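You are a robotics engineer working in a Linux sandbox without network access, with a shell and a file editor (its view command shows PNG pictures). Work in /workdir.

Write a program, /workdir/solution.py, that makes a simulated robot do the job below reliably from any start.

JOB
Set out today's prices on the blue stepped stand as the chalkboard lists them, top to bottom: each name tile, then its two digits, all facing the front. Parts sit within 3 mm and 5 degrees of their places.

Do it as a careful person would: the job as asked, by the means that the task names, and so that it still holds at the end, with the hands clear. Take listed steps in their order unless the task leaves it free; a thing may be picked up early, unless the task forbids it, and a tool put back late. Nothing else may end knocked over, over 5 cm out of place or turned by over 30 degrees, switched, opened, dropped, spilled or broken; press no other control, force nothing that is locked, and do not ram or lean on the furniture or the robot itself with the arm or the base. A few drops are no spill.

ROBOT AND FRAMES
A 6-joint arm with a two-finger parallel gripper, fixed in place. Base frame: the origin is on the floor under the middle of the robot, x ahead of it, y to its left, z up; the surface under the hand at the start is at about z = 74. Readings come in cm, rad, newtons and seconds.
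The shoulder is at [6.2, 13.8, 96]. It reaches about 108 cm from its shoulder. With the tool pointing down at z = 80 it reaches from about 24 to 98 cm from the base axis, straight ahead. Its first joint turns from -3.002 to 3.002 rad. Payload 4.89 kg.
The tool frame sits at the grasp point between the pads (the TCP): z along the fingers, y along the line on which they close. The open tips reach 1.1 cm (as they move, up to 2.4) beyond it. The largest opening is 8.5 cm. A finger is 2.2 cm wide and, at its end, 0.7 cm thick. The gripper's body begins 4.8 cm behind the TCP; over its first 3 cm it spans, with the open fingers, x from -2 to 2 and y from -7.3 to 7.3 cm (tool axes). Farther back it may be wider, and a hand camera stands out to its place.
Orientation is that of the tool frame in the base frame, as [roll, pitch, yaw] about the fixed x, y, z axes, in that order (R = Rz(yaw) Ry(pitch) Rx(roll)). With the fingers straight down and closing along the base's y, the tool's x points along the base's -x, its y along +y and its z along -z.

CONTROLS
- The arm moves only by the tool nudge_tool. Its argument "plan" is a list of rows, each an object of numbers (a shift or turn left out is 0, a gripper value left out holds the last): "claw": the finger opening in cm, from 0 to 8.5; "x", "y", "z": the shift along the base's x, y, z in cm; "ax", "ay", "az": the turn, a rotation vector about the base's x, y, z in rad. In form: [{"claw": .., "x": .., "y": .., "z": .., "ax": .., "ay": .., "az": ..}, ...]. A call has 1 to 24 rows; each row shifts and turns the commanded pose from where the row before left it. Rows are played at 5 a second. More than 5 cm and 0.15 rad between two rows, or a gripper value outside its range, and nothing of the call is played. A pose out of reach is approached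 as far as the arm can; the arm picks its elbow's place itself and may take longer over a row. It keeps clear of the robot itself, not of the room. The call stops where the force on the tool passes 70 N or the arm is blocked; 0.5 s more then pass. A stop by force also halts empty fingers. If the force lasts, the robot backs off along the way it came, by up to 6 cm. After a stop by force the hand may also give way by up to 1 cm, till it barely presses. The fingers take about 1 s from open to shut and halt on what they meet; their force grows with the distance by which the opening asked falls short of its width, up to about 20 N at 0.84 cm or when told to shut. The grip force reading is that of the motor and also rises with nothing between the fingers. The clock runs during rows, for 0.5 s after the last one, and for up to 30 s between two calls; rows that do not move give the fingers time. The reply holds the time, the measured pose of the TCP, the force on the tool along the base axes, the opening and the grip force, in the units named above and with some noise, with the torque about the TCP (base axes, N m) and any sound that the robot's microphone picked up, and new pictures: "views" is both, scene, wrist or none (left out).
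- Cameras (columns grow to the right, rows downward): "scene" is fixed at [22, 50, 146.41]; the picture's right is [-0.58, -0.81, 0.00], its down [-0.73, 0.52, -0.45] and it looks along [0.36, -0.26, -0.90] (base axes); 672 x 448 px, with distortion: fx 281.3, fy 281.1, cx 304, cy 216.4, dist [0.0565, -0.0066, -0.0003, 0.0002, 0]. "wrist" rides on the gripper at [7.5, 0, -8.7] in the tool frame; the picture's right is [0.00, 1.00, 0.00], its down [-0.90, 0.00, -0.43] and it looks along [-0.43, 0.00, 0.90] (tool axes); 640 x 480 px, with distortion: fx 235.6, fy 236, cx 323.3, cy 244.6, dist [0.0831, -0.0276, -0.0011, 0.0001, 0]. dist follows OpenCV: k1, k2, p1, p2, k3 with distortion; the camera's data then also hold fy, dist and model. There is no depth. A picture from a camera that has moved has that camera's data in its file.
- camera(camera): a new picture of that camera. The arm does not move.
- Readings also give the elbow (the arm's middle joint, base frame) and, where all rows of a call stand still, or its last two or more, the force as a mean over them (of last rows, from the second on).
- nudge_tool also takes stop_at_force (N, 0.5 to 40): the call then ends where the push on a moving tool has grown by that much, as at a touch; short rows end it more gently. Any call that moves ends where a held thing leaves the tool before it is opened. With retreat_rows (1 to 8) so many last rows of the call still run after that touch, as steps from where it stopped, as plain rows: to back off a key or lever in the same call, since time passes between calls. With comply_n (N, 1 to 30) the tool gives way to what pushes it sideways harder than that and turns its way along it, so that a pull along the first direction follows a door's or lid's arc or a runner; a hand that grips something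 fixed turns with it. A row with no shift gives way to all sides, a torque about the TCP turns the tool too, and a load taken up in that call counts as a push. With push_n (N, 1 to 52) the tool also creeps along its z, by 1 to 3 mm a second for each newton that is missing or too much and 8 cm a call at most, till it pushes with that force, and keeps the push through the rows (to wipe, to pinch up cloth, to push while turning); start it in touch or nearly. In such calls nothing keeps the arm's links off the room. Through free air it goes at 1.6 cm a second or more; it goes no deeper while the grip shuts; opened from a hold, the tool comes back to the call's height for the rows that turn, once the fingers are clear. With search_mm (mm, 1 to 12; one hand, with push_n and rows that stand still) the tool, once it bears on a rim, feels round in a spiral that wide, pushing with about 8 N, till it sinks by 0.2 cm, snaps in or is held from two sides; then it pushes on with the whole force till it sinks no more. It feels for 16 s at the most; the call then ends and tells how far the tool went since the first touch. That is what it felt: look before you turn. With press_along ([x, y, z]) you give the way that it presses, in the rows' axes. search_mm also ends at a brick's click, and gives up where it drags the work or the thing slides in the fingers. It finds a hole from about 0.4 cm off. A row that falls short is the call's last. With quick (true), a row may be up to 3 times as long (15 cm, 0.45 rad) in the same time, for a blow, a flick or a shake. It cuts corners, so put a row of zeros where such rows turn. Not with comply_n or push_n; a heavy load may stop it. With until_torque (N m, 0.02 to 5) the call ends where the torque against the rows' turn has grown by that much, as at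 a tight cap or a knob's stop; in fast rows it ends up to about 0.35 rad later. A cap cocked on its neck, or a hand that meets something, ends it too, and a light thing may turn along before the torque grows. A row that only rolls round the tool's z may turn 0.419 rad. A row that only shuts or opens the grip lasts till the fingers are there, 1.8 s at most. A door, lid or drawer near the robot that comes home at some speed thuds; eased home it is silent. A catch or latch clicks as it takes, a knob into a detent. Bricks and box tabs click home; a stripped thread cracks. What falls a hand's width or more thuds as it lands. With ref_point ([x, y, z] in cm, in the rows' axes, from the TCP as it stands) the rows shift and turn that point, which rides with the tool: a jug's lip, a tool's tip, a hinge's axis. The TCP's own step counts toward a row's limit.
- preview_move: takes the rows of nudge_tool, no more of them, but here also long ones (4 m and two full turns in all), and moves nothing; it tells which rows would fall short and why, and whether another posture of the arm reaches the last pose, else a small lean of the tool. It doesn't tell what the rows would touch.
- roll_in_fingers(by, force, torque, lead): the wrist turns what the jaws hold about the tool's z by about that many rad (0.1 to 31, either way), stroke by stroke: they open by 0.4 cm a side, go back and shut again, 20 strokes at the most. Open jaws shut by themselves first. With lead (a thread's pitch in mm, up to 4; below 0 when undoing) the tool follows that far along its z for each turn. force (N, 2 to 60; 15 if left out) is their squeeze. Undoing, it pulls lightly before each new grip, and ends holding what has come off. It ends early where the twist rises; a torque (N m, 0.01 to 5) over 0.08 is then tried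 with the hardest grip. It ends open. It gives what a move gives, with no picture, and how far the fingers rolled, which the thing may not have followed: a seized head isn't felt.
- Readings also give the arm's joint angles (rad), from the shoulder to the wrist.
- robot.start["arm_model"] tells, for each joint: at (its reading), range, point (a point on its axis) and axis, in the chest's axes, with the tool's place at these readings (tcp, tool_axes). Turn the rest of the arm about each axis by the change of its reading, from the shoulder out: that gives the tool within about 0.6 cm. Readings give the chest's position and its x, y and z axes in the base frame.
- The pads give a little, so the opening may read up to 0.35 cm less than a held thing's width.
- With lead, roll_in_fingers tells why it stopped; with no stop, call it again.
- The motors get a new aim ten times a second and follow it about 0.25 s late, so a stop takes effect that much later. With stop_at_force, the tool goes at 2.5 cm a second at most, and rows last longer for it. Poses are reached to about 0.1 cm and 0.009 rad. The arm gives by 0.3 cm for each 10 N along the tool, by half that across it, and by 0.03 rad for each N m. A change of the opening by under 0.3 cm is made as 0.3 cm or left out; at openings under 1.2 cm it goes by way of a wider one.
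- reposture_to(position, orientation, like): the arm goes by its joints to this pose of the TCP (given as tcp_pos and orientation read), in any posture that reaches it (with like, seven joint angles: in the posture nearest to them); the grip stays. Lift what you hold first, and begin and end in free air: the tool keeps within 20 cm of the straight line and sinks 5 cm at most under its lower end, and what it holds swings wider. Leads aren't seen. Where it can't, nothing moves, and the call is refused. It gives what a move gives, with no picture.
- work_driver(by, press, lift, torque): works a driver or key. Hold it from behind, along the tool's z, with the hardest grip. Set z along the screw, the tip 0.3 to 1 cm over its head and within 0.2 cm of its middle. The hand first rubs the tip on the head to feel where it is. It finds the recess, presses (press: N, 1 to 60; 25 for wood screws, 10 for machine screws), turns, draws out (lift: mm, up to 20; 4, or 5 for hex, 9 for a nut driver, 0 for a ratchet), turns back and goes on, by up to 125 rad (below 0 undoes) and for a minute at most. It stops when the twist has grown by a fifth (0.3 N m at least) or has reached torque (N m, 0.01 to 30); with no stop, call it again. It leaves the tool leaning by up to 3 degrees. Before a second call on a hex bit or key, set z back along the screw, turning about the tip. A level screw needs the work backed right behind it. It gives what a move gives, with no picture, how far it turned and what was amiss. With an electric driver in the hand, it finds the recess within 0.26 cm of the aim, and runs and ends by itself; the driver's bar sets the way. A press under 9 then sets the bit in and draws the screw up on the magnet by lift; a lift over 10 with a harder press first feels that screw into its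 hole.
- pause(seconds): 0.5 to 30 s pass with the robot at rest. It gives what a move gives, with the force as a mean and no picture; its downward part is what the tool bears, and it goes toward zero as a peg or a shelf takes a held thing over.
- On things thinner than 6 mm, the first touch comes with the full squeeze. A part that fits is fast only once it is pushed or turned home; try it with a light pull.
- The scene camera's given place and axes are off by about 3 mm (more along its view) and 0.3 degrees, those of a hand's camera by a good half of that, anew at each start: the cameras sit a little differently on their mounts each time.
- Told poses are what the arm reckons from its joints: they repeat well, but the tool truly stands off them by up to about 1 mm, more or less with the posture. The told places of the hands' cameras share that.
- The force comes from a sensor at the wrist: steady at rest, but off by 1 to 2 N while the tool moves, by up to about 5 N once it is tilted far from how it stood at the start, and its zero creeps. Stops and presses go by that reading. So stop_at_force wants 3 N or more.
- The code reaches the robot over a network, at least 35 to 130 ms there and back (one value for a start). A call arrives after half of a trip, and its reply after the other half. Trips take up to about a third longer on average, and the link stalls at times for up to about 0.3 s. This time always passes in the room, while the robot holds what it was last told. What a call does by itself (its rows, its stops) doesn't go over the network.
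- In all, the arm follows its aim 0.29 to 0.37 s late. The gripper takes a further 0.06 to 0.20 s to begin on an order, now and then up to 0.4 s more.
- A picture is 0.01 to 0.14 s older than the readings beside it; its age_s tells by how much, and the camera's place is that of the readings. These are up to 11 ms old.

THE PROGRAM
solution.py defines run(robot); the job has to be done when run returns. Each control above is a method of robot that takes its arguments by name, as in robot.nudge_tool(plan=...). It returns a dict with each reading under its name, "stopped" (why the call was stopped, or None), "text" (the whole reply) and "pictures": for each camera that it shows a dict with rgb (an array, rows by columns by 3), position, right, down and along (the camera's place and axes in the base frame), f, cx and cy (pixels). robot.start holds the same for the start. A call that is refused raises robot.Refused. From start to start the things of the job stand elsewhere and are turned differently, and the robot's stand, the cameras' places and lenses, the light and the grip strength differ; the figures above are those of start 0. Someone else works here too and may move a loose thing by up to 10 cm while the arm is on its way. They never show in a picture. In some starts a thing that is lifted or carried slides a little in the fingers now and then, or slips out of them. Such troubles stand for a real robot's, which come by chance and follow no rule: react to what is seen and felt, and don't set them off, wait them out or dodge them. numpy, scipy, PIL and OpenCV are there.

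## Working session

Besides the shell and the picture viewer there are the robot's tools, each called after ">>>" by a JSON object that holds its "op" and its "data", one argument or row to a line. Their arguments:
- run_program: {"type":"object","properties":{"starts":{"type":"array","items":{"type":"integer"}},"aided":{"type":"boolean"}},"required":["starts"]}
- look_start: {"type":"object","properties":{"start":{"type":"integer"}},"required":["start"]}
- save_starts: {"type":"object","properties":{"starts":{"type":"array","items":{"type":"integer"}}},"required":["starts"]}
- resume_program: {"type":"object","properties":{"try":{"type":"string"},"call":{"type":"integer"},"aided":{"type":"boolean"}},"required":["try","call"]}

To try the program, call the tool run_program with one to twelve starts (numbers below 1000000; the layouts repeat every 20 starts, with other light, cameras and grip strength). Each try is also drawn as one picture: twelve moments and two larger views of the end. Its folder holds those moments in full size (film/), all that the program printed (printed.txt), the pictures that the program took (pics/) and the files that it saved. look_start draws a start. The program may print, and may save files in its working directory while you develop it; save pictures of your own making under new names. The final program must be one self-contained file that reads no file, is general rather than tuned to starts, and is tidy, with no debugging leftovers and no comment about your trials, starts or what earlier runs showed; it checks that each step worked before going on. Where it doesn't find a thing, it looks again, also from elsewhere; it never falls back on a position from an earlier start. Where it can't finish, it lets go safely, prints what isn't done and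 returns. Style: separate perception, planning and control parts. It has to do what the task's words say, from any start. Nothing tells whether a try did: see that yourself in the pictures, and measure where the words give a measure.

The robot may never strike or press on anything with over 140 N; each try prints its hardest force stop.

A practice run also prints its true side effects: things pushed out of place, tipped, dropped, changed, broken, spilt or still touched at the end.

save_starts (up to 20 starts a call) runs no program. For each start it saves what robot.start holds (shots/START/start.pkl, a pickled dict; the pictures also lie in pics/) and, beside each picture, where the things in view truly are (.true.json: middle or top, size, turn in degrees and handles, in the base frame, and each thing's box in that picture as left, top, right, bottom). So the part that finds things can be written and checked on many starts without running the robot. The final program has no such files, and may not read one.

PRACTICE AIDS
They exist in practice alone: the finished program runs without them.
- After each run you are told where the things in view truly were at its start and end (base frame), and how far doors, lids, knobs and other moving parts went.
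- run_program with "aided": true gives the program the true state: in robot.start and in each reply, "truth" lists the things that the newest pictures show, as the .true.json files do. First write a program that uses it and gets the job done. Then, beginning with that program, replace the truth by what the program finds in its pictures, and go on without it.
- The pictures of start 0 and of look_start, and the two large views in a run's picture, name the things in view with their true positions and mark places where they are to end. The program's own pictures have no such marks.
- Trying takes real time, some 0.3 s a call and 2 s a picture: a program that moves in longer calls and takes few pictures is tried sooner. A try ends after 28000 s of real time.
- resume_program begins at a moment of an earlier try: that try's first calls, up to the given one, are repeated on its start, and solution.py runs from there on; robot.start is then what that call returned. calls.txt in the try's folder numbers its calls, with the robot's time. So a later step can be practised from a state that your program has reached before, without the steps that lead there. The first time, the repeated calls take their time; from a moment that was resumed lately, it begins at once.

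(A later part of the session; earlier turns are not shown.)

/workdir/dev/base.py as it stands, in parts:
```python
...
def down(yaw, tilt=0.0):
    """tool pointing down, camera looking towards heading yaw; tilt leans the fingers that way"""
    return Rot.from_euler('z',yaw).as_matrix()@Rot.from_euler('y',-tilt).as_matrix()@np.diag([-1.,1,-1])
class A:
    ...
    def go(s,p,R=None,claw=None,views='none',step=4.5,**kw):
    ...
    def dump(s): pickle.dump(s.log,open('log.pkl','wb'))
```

View /workdir/dev/m.png

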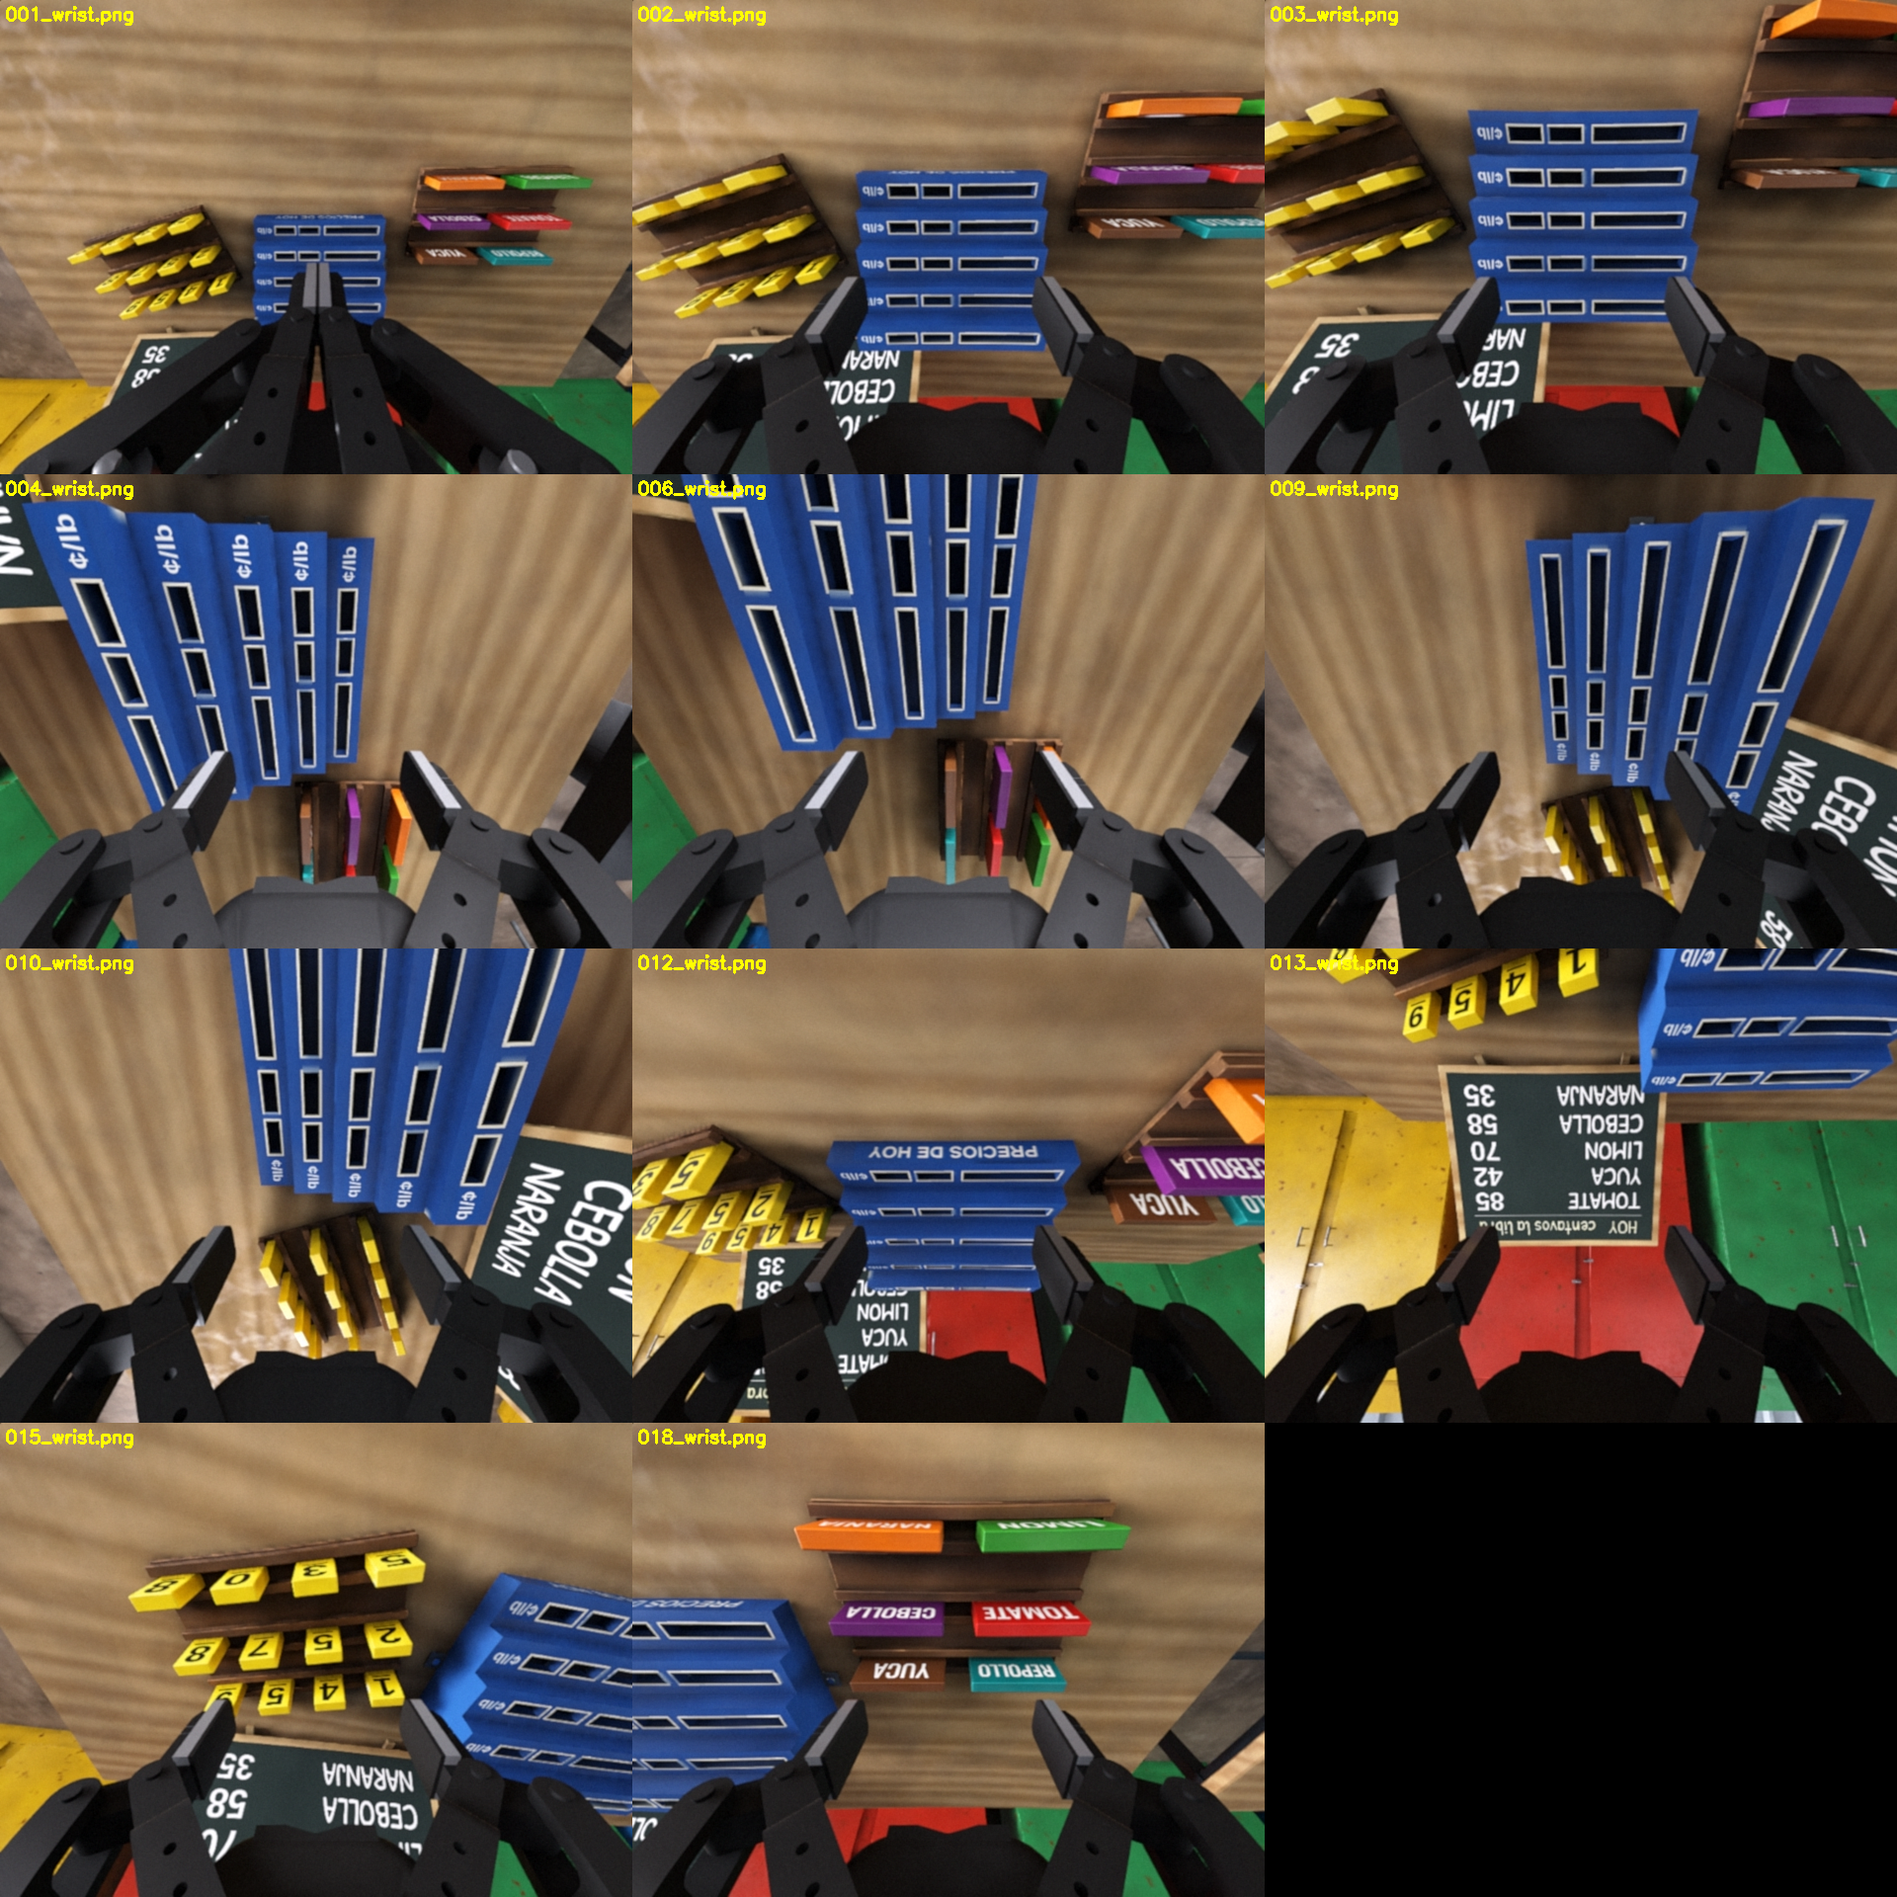

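```bash
cd /workdir; cat > dev/cam.py <<'EOF'
import numpy as np, cv2, pickle, json
class Cam:
    def __init__(s,p):
        s.rgb=p['rgb']; s.pos=np.array(p['position'],float)
        R=np.array([p['right'],p['down'],p['along']],float); u,_,vt=np.linalg.svd(R); s.R=u@vt
        s.K=np.array([[p['f'],0,p['cx']],[0,p.get('fy',p['f']),p['cy']],[0,0,1.]]); s.dist=np.array(p['dist'],float)
    def proj(s,P):
        P=np.asarray(P,float); q=(P-s.pos)@s.R.T
        x=q[...,0]/q[...,2];y=q[...,1]/q[...,2];r2=x*x+y*y;k1,k2,p1,p2,k3=s.dist
        g=1+r2*(k1+r2*(k2+r2*k3))
        return np.stack([s.K[0,0]*(x*g+2*p1*x*y+p2*(r2+2*x*x))+s.K[0,2],s.K[1,1]*(y*g+p1*(r2+2*y*y)+2*p2*x*y)+s.K[1,2]],-1)
    def ray(s,uv):
        uv=np.asarray(uv,float);n=cv2.undistortPointsIter(uv.reshape(-1,1,2),s.K,s.dist,None,None,(3,30,1e-9)).reshape(-1,2)
        return (np.c_[n,np.ones(len(n))]@s.R).reshape(uv.shape[:-1]+(3,))
    def onz(s,uv,z):
        d=s.ray(uv);return s.pos+d*((z-s.pos[2])/d[...,2:3])
    def rect(s,o,u,v,w,h,res):
        a,b=np.meshgrid((np.arange(int(w/res))+.5)*res,(np.arange(int(h/res))+.5)*res)
        m=s.proj(np.array(o)+a[...,None]*np.array(u)+b[...,None]*np.array(v)).astype(np.float32)
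        return cv2.remap(s.rgb,m[...,0],m[...,1],cv2.INTER_CUBIC)
def load(png):
    p=json.load(open(png[:-4]+'.json'));p['rgb']=cv2.imread(png)[...,::-1].copy();return Cam(p)
def save(f,im): cv2.imwrite(f,im[...,::-1] if im.ndim==3 else im)
EOF
python3 - <<'EOF'
import sys; sys.path.insert(0,'dev')
from cam import *
C={n:load(f'runs/003_start13/pics/{n}_wrist.png') for n in ['002','003','004','006','009','010']}
def tri(obs):
    A=np.zeros((3,3));b=np.zeros(3)
    for n,uv in obs:
        d=C[n].ray(np.array(uv,float));d/=np.linalg.norm(d);M=np.eye(3)-np.outer(d,d);A+=M;b+=M@C[n].pos
    return np.linalg.solve(A,b)
# dark holes
H={}
for n,c in C.items():
    im=c.rgb.astype(float)
    white=(im[...,0]>110)&(im[...,2]>110)&(im[...,1]>110)
    cs,h=cv2.findContours(white.astype(np.uint8),cv2.RETR_CCOMP,cv2.CHAIN_APPROX_NONE)
    L=[]
    for k,q in enumerate(cs):
        if h[0][k][3]>=0 and cv2.contourArea(q)>120:
            u=cv2.undistortPoints(q.astype(float),c.K,c.dist,P=c.K).astype(np.float32)
            ap=cv2.approxPolyDP(u,3.5,True)
            m=cv2.moments(q); L.append((round(m['m10']/m['m00'],1),round(m['m01']/m['m00'],1)))
    print(n,L)
print(tri([('003',(263,134)),('004',(351,137)),('009',(299,255))]))
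print(tri([('003',(263,311)),('004',(95,125)),('009',(483,298))]))
EOF
```

```text
002 [(254.8, 395.5), (370.6, 342.0), (307.9, 342.0), (272.3, 342.2), (369.2, 266.9), (307.9, 267.0), (273.2, 267.0), (273.1, 230.1), (368.4, 192.8), (273.4, 193.3)]
003 [(263.6, 310.8), (304.6, 310.5), (304.6, 223.0), (263.9, 223.0), (378.6, 222.6), (264.0, 179.3), (263.1, 135.0), (377.4, 134.6)]
004 [(214.5, 257.4), (268.7, 265.3), (310.2, 255.1), (346.1, 247.9), (126.6, 207.5), (200.9, 200.6), (259.7, 194.1), (348.8, 184.2), (350.8, 138.0), (306.1, 138.6), (252.4, 139.7), (185.6, 140.0), (99.7, 139.4)]
006 [(366.9, 181.6), (280.8, 189.2), (223.6, 193.0), (151.5, 198.4), (374.3, 96.8), (328.5, 95.0), (272.4, 90.0), (202.0, 83.9), (110.6, 75.0), (380.2, 31.1)]
009 [(277.4, 389.2), (483.1, 298.3), (374.9, 272.4), (334.2, 262.7), (298.8, 254.1), (499.1, 252.8), (379.0, 233.7), (292.2, 136.4), (390.2, 134.8), (543.3, 130.9)]
010 [(582.8, 308.3), (231.1, 372.0), (485.8, 213.7), (416.7, 206.2), (361.5, 200.7), (315.9, 195.3), (277.1, 190.9), (315.0, 145.8), (272.5, 145.1), (365.4, 147.3), (427.7, 147.6), (507.4, 147.8)]
[ 54.90265032 -26.90297498  76.29485988]
[ 74.02399061 -27.51700301  84.20441663]
```

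```bash
cd /workdir; cat > dev/fitstand0.py <<'EOF'
import sys; sys.path.insert(0,'dev')
from cam import *
from scipy.ndimage import map_coordinates, gaussian_filter
from scipy.optimize import least_squares
from scipy.spatial.transform import Rotation as Rot
names=['002','003','004','006','009','010']
C=[load(f'runs/003_start13/pics/{n}_wrist.png') for n in names]
R0=[c.R.copy() for c in C];P0=[c.pos.copy() for c in C]
W=[gaussian_filter(c.rgb[...,0].astype(float),.5) for c in C]
# x,y,yaw,z0,pitch,rise,u1,u2,hl_name,hl_dig,hw
p=np.array([54.9,-14.6,0,76.3,4.78,1.98,7.7,12.4,5.4,2.1,0.95,0,0,0,0,0,0.])
def model(p):
    f=np.array([np.cos(p[2]),np.sin(p[2]),0]);r=np.array([f[1],-f[0],0])
    P=[];N=[]
    for k in range(5):
        for u,hl in((0,p[8]),(p[6],p[9]),(p[7],p[9])):
            c=np.array([p[0],p[1],p[3]+k*p[5]])+f*k*p[4]+r*u
            for s in(-1,1):
                for t in np.linspace(-.8,.8,11 if u==0 else 5): P.append(c+r*t*hl+f*s*p[10]);N.append(f*s)
                for t in (-.4,0,.4): P.append(c+r*s*hl+f*t*p[10]);N.append(r*s)
    return np.array(P),np.array(N)
def setc(p):
    for c,R,P in zip(C,R0,P0): c.R=Rot.from_rotvec(p[11:14]).as_matrix()@R; c.pos=P+R.T@p[14:17]
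for it,rng in enumerate([.7,.5,.4,.3,.25,.25]):
    setc(p);P,N=model(p);obs=[]
    for c,w in zip(C,W):
        t=np.linspace(-rng,rng,41);Q=P[:,None]+N[:,None]*t[None,:,None];uv=c.proj(Q)
        v=map_coordinates(w,[uv[...,1],uv[...,0]],order=3)
        j=v.argmax(1);ok=(j>2)&(j<38)&(v.max(1)>120)&(v.max(1)-v[:,0]>30)&(v.max(1)-v[:,-1]>30)
        ww=np.clip(v-0.7*v.max(1,keepdims=True),0,None);tt=(ww*t).sum(1)/(ww.sum(1)+1e-9)
        m=c.proj(P+N*tt[:,None]);T=np.cross(N,[0,0,1.]);d=c.proj(P+N*tt[:,None]+T*.1)-m;d/=np.linalg.norm(d,axis=1)[:,None]
        obs.append((ok,m[ok],np.c_[-d[:,1],d[:,0]][ok]))
    def res(q):
        setc(q);P,N=model(q)
        return np.concatenate([((c.proj(P[ok])-m)*n).sum(1) for c,(ok,m,n) in zip(C,obs)]+[q[11:14]/.003*.3,q[14:17]/.15*.3])
    r=least_squares(res,p,loss='soft_l1',f_scale=.3);p=r.x
    print(np.round(p,3),len(r.fun),np.median(abs(r.fun)))
setc(p)
f=np.array([np.cos(p[2]),np.sin(p[2]),0]);r=np.array([f[1],-f[0],0])
ims=[]
for c in C[1:4]:
  for k in (0,2,4):
    o=np.array([p[0],p[1],p[3]+k*p[5]])+f*(k*p[4]+3)-r*8
    ims.append(c.rect(o,r,-f,28,6,.025))
save('dev/m.png',np.vstack(ims))
EOF
python3 dev/fitstand0.py
```

```text
[ 5.5017e+01 -1.5838e+01  0.0000e+00  7.7082e+01  4.4170e+00  2.1990e+00
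  6.2680e+00  1.0638e+01  4.1510e+00  2.1080e+00  8.6300e-01 -2.0000e-03
  1.0000e-03 -3.0000e-03  1.5700e-01  1.6100e-01  7.3000e-02] 1394 0.09863922840998354
[ 5.5037e+01 -1.5750e+01 -1.0000e-03  7.7347e+01  4.4000e+00  2.1990e+00
  6.3420e+00  1.0659e+01  4.2260e+00  2.1090e+00  8.5900e-01 -1.0000e-03
  1.0000e-03 -3.0000e-03  1.4600e-01  2.3200e-01 -9.8000e-02] 1454 0.0930538299057696
[ 5.5036e+01 -1.5792e+01 -1.0000e-03  7.7282e+01  4.4000e+00  2.2010e+00
  6.1470e+00  1.0753e+01  4.1820e+00  1.9650e+00  8.5900e-01 -1.0000e-03
  1.0000e-03 -3.0000e-03  1.5300e-01  2.0700e-01 -4.8000e-02] 1378 0.0881697935518287
[ 5.5034e+01 -1.5828e+01 -0.0000e+00  7.7276e+01  4.4010e+00  2.2010e+00
  6.1150e+00  1.0724e+01  4.1470e+00  1.9640e+00  8.6200e-01 -1.0000e-03
  1.0000e-03 -3.0000e-03  1.5400e-01  2.0700e-01 -4.8000e-02] 1523 0.08345516455619936
[ 5.5034e+01 -1.5829e+01 -0.0000e+00  7.7277e+01  4.4010e+00  2.2010e+00
  6.1140e+00  1.0723e+01  4.1460e+00  1.9640e+00  8.6200e-01 -1.0000e-03
  1.0000e-03 -3.0000e-03  1.5300e-01  2.0700e-01 -4.9000e-02] 1524 0.08305798093201647
[ 5.5034e+01 -1.5831e+01 -0.0000e+00  7.7277e+01  4.4010e+00  2.2010e+00
  6.1130e+00  1.0722e+01  4.1450e+00  1.9640e+00  8.6200e-01 -1.0000e-03
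  1.0000e-03 -3.0000e-03  1.5300e-01  2.0700e-01 -4.9000e-02] 1524 0.08308015525999649
```

View /workdir/dev/m.png

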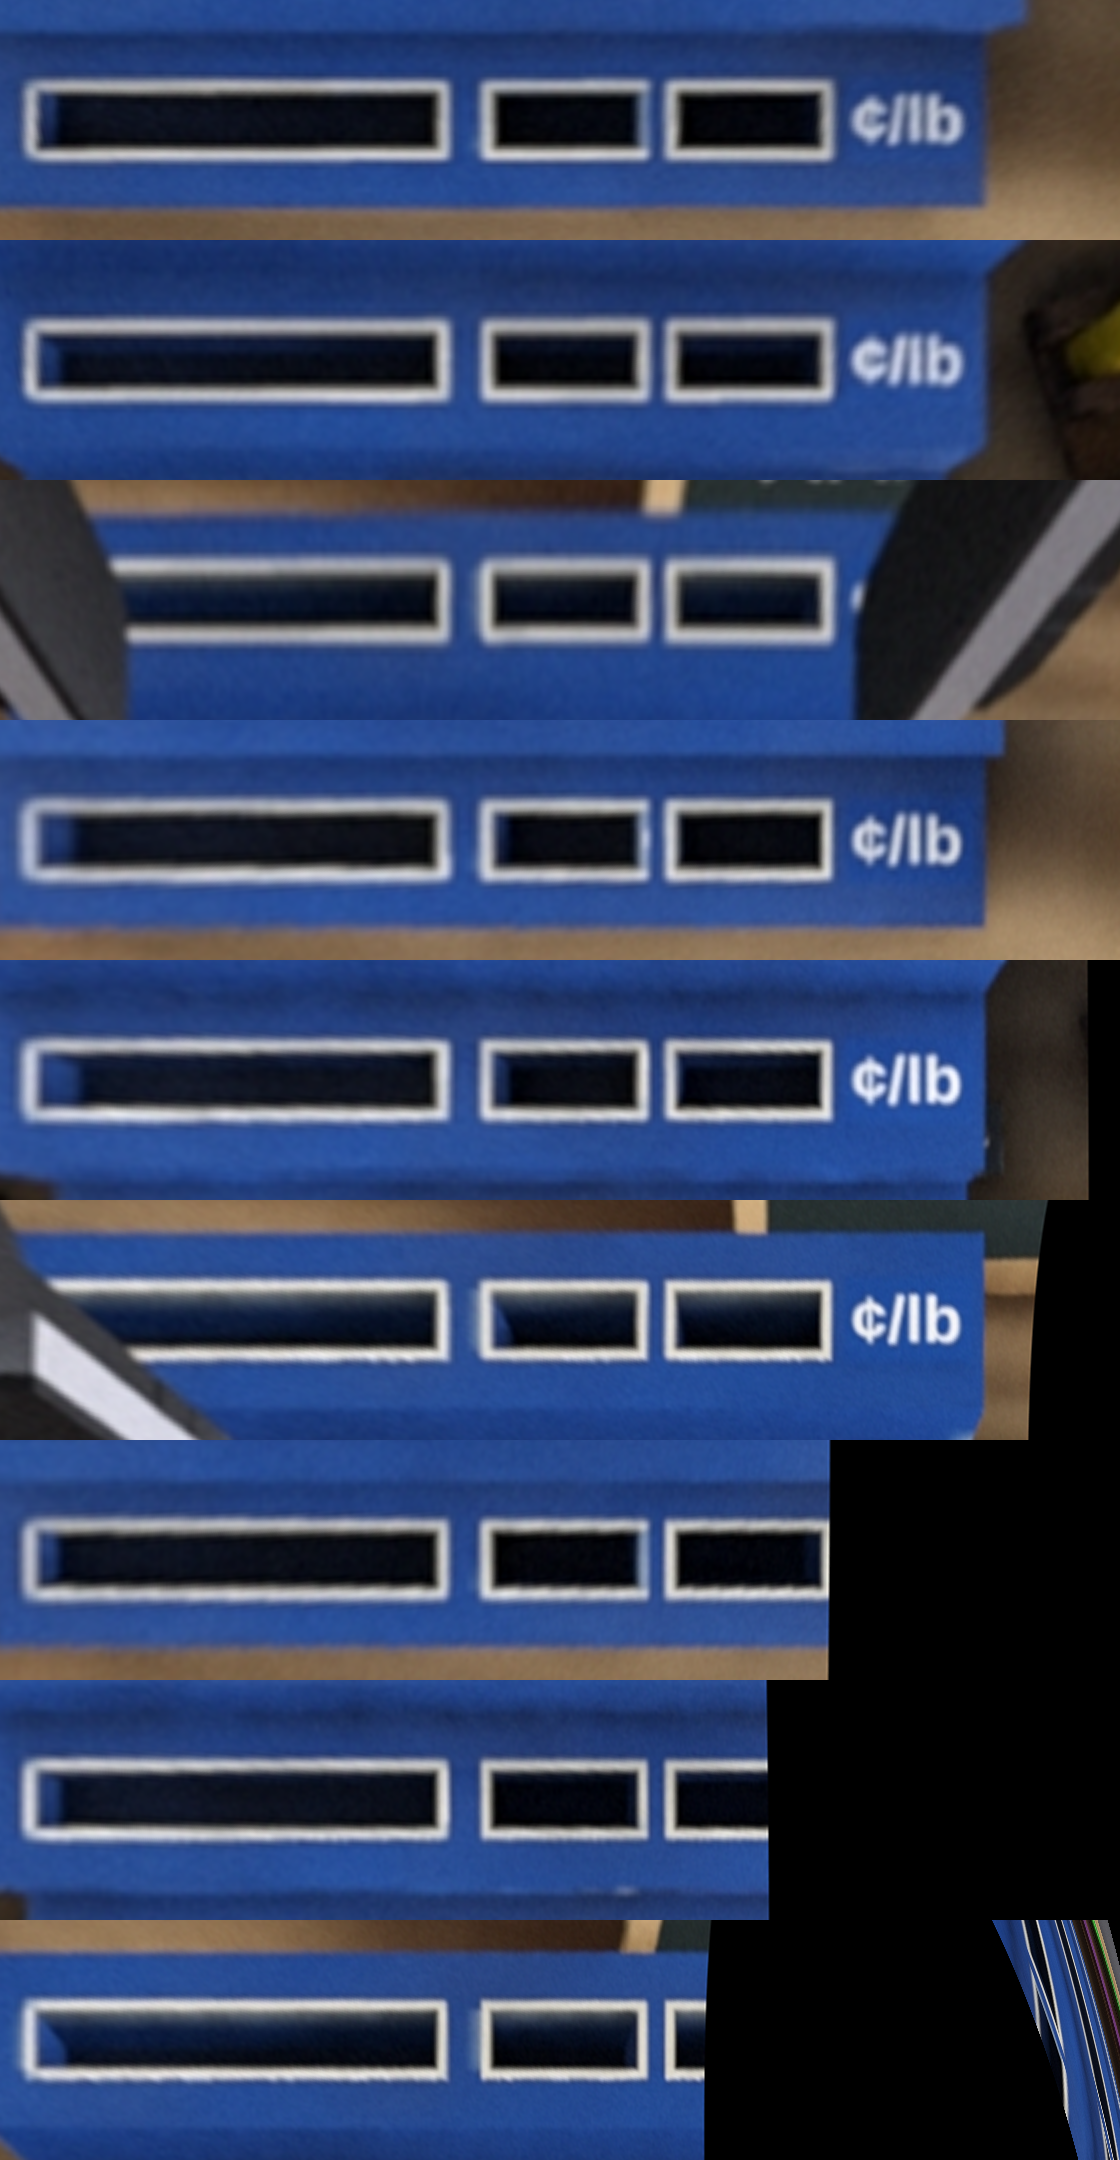

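```bash
cd /workdir; sed -i 's/^p=np.array(.*/p=np.array([55.03,-13.8,0,77.28,4.4,2.2,8.15,12.76,5.16,1.96,0.86,0,0,0,.15,.2,0.])/' dev/fitstand0.py; sed -i 's/for c in C\[1:4\]:/for c in C[3:5]:/; s/for k in (0,2,4):/for k in (0,3):/' dev/fitstand0.py; python3 dev/fitstand0.py | tail -3
```

```text
[ 5.5034e+01 -1.3747e+01 -0.0000e+00  7.7276e+01  4.4020e+00  2.2010e+00
  8.1970e+00  1.2806e+01  5.1650e+00  1.9640e+00  8.6200e-01 -1.0000e-03
  1.0000e-03 -3.0000e-03  1.5100e-01  2.0900e-01 -4.9000e-02] 1603 0.08224717402544371
```

View /workdir/dev/m.png

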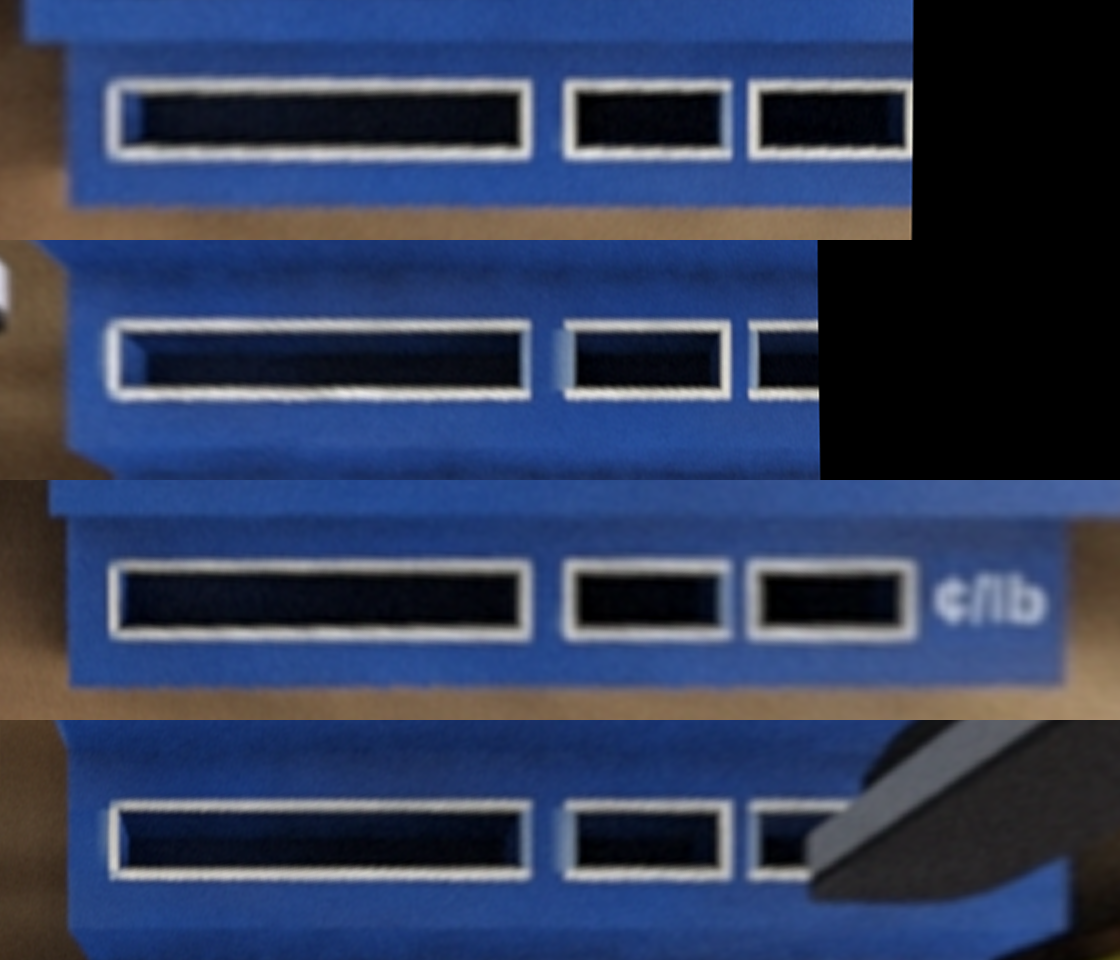

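```bash
cd /workdir; cat dev/base.py > solution.py; cat >> solution.py <<'EOF'
def show(tag,r): print(tag,r['tcp_pos'],r['orientation'],r['stopped'],r['clock'],r['wrist_force'],r.get('mean force'),r['moment'],r['width'],r['grip_force'])
def near(r,name,p):
    L=[t for t in r.get('truth',[]) if name in t['name']]
    if L: print('   truth',min(L,key=lambda t:np.linalg.norm(np.array(t['centre'])-p)))
def run(robot):
    a=A(robot)
    def nud(tag,plan,**kw):
        a.last=robot.nudge_tool(plan=plan,**kw); show(tag,a.last)
        if kw.get('views'): a.log.append(a.last)
        return a.last
    R=down(np.pi/2)
    a.go([55,-20,105],R,claw=3.4)
    for k in range(3): nud('zero',[{'x':0.}])
    for k in range(4): nud('x+.03',[{'x':0.03}])
    for k in range(4): nud('x-.03',[{'x':-0.03}])
    for k in range(3): nud('az',[{'az':0.002}])
    for k in range(3): nud('ay',[{'ay':0.002}])
    jobs=[('tomato',[53.1,17.2],0,4,0),('eight',[59.2,-63.4],17,4,8.2),('five',[53.3,-44.5],17,4,12.8),('cassava',[60.1,4.2],0,3,0),('four',[68.7,-46.6],17,3,8.2)]
    for name,xy,yaw,k,u in jobs:
        Rp=down(np.radians(yaw+90))
        a.go(xy+[98],Rp,claw=3.4)
        a.go(xy+[86],Rp); a.go(xy+[86],Rp,views='wrist')
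        a.go(xy+[80.6],Rp); a.go(xy+[80.6],Rp,views='wrist')
        nud('shut',[{'claw':0.}],views='wrist')
        r=a.go(xy+[98],Rp,views='both'); near(r,name,r['tcp_pos'])
        t=[55.03+4.4*k,-13.75-u]; top=77.4+2.2*k
        a.go(t+[98],R); a.go(t+[top+6.8],R); r=a.go(t+[top+6.8],R,views='both'); near(r,name,r['tcp_pos'])
        for j in range(8):
            r=nud('ins',[{'z':-.25}]*2,stop_at_force=6)
            if r['stopped']: break
        print(r['text'])
        r=nud('rest',[{'z':0.}]*3,views='wrist'); near(r,name,r['tcp_pos'])
        nud('open',[{'claw':2.2}],views='both')
        p=a.last['tcp_pos']
        r=a.go([p[0],p[1],98],views='both'); near(r,name,t+[top])
    a.dump()
EOF
```

```text
(no output)
```

>>> {"op": "run_program", "data": {
  "starts": [13],
  "aided": true
}}

```text
start 13: the program ran to its end; ended at 166 s after 113 calls; force stops 0; side effects: none; picture: runs/004_start13/film.png
truly, at the start (base frame, cm): lime name tile middle [46.1, 17.3, 77.4], turned -90.0 degrees; orange name tile middle [46.1, 4.3, 77.4], turned -90.0 degrees; tomato name tile middle [53.1, 17.2, 77.4], turned -90.0 degrees; onion name tile middle [53.1, 4.2, 77.4], turned -90.0 degrees; cassava name tile middle [60.1, 4.2, 77.4], turned -90.0 degrees; number five tile middle [53.3, -44.5, 77.4], turned -73.0 degrees; number three tile middle [55.3, -50.8, 77.4], turned -73.0 degrees; number zero tile middle [57.3, -57.1, 77.4], turned -73.0 degrees; number eight tile middle [59.2, -63.4, 77.4], turned -73.0 degrees; number two tile middle [60.0, -42.4, 77.4], turned -73.0 degrees; number five tile middle [62.0, -48.7, 77.4], turned -73.0 degrees; number seven tile middle [64.0, -55.0, 77.4], turned -73.0 degrees; number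 eight tile middle [65.9, -61.3, 77.4], turned -73.0 degrees; number four tile middle [68.7, -46.6, 77.4], turned -73.0 degrees; number five tile middle [70.6, -52.9, 77.4], turned -73.0 degrees; number one tile middle [66.7, -40.3, 77.4], turned -73.0 degrees
truly, at the end (base frame, cm): lime name tile middle [46.1, 17.3, 77.4], turned -90.0 degrees; orange name tile middle [46.1, 4.3, 77.4], turned -90.0 degrees; tomato name tile middle [72.7, -13.8, 87.2], turned -90.0 degrees; onion name tile middle [53.1, 4.2, 77.4], turned -90.0 degrees; cassava name tile middle [68.2, -13.8, 85.0], turned -90.0 degrees; number five tile middle [72.6, -26.6, 87.2], turned -90.0 degrees; number three tile middle [55.3, -50.8, 77.4], turned -73.0 degrees; number zero tile middle [57.3, -57.1, 77.4], turned -73.0 degrees; number eight tile middle [72.6, -22.0, 87.2], turned -90.0 degrees; number two tile middle [60.0, -42.4, 77.4], turned -73.0 degrees; number five tile middle [62.0, -48.7, 77.4], turned -73.0 degrees; number seven tile middle [64.0, -55.0, 77.4], turned -73.0 degrees; number eight tile middle [65.9, -61.3, 77.4], turned -73.0 degrees; number four tile middle [68.2, -22.1, 85.0], turned -90.0 degrees; number five tile middle [70.6, -52.9, 77.4], turned -73.0 degrees; number one tile middle [66.7, -40.3, 77.4], turned -73.0 degrees
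.  ] -> [68.27, -21.97, 97.94] [-3.138, 0.001, -1.569] None 152.2 [0.5, 0.9, 0.6] 1.41
go [ 68.23 -21.95  90.8 ] -> [68.18, -21.98, 90.83] [-3.138, 0.001, -1.569] None 153.8 [0.1, 1.1, 0.8] 1.41
go [ 68.23 -21.95  90.8 ] -> [68.26, -21.9, 90.8] [3.138, -0.004, -1.577] None 155.2 [0.4, 0.7, 0.0] 1.41
   truth {'name': 'number four tile', 'centre': [68.2, -22.1, 87.6], 'size': [3.6, 1.4, 5.6], 'yaw': -90.0, 'tilt': 0, 'foot_top_z': [84.8, 90.4]}
ins [68.26, -21.91, 90.3] [3.138, -0.004, -1.577] None 156.3 [0.4, 0.3, 0.1] None [-0.04, 0.06, 0.01] 1.41 21.5
ins [68.25, -21.94, 89.81] [3.138, -0.004, -1.577] None 157.5 [-0.3, 0.3, 0.8] None [-0.04, -0.03, 0.02] 1.41 22.0
ins [68.25, -21.93, 89.32] [3.138, -0.004, -1.577] None 158.6 [0.2, 1.4, 0.9] None [-0.19, 0.04, 0.02] 1.41 22.1
ins [68.25, -21.91, 88.81] [3.138, -0.004, -1.577] None 159.7 [-0.2, 0.7, 0.0] None [-0.08, -0.01, 0.02] 1.41 21.8
ins [68.26, -21.93, 88.29] [3.138, -0.004, -1.577] None 160.9 [0.3, 1.0, 0.6] None [-0.11, 0.05, 0.02] 1.41 21.3
ins [68.27, -21.94, 88.17] [3.138, -0.004, -1.577] stopped in row 2: the force on the tool changed by as much as was asked; the commanded pose now lies on the row's line, as far along as the tool got 162.0 [0.2, 0.7, 1.5] None [-0.08, -0.01, 0.02] 1.41 21.7
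clock: 162.0
tcp_pos: [68.27, -21.94, 88.17]
orientation: [3.138, -0.004, -1.577]
wrist_force: [0.2, 0.7, 1.5]
moment: [-0.08, -0.01, 0.02]
width: 1.41
grip_force: 21.7
joint angles: [-0.541, 0.524, 0.0, 1.595, 2.117, 1.576, -2.105]
elbow: [24.6, -10.3, 132.8]
joints allow a turn about the tool's z of: [5.061, -0.873]
chest position: [-0.0, -0.01, 96.0]
chest axes: [[1.0, 0.0, 0.0], [0.0, 1.0, 0.0], [0.0, 0.0, 1.0]]
stopped in row 2: the force on the tool changed by as much as was asked; the commanded pose now lies on the row's line, as far along as the tool got
rest [68.26, -21.94, 88.17] [3.138, -0.004, -1.577] None 163.4 [0.3, 0.9, 1.2] [0.26, 0.68, 1.03] [-0.1, 0.05, 0.02] 1.41 22.0
   truth {'name': 'number four tile', 'centre': [68.2, -22.1, 85.0], 'size': [3.6, 1.4, 5.6], 'yaw': -90.0, 'tilt': 0, 'foot_top_z': [82.2, 87.8]}
open [68.26, -21.94, 88.18] [3.138, -0.004, -1.577] None 164.5 [0.2, 0.9, 0.9] [0.22, 0.68, 0.95] [-0.12, 0.03, 0.01] 2.21 0.0
go [ 68.26 -21.94  98.  ] -> [68.25, -21.91, 98.02] [3.138, -0.004, -1.577] None 166.3 [0.0, 0.0, -0.8] 2.21
   truth {'name': 'number four tile', 'centre': [68.2, -22.1, 85.0], 'size': [3.6, 1.4, 5.6], 'yaw': -90.0, 'tilt': 0, 'foot_top_z': [82.2, 87.8]}
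```

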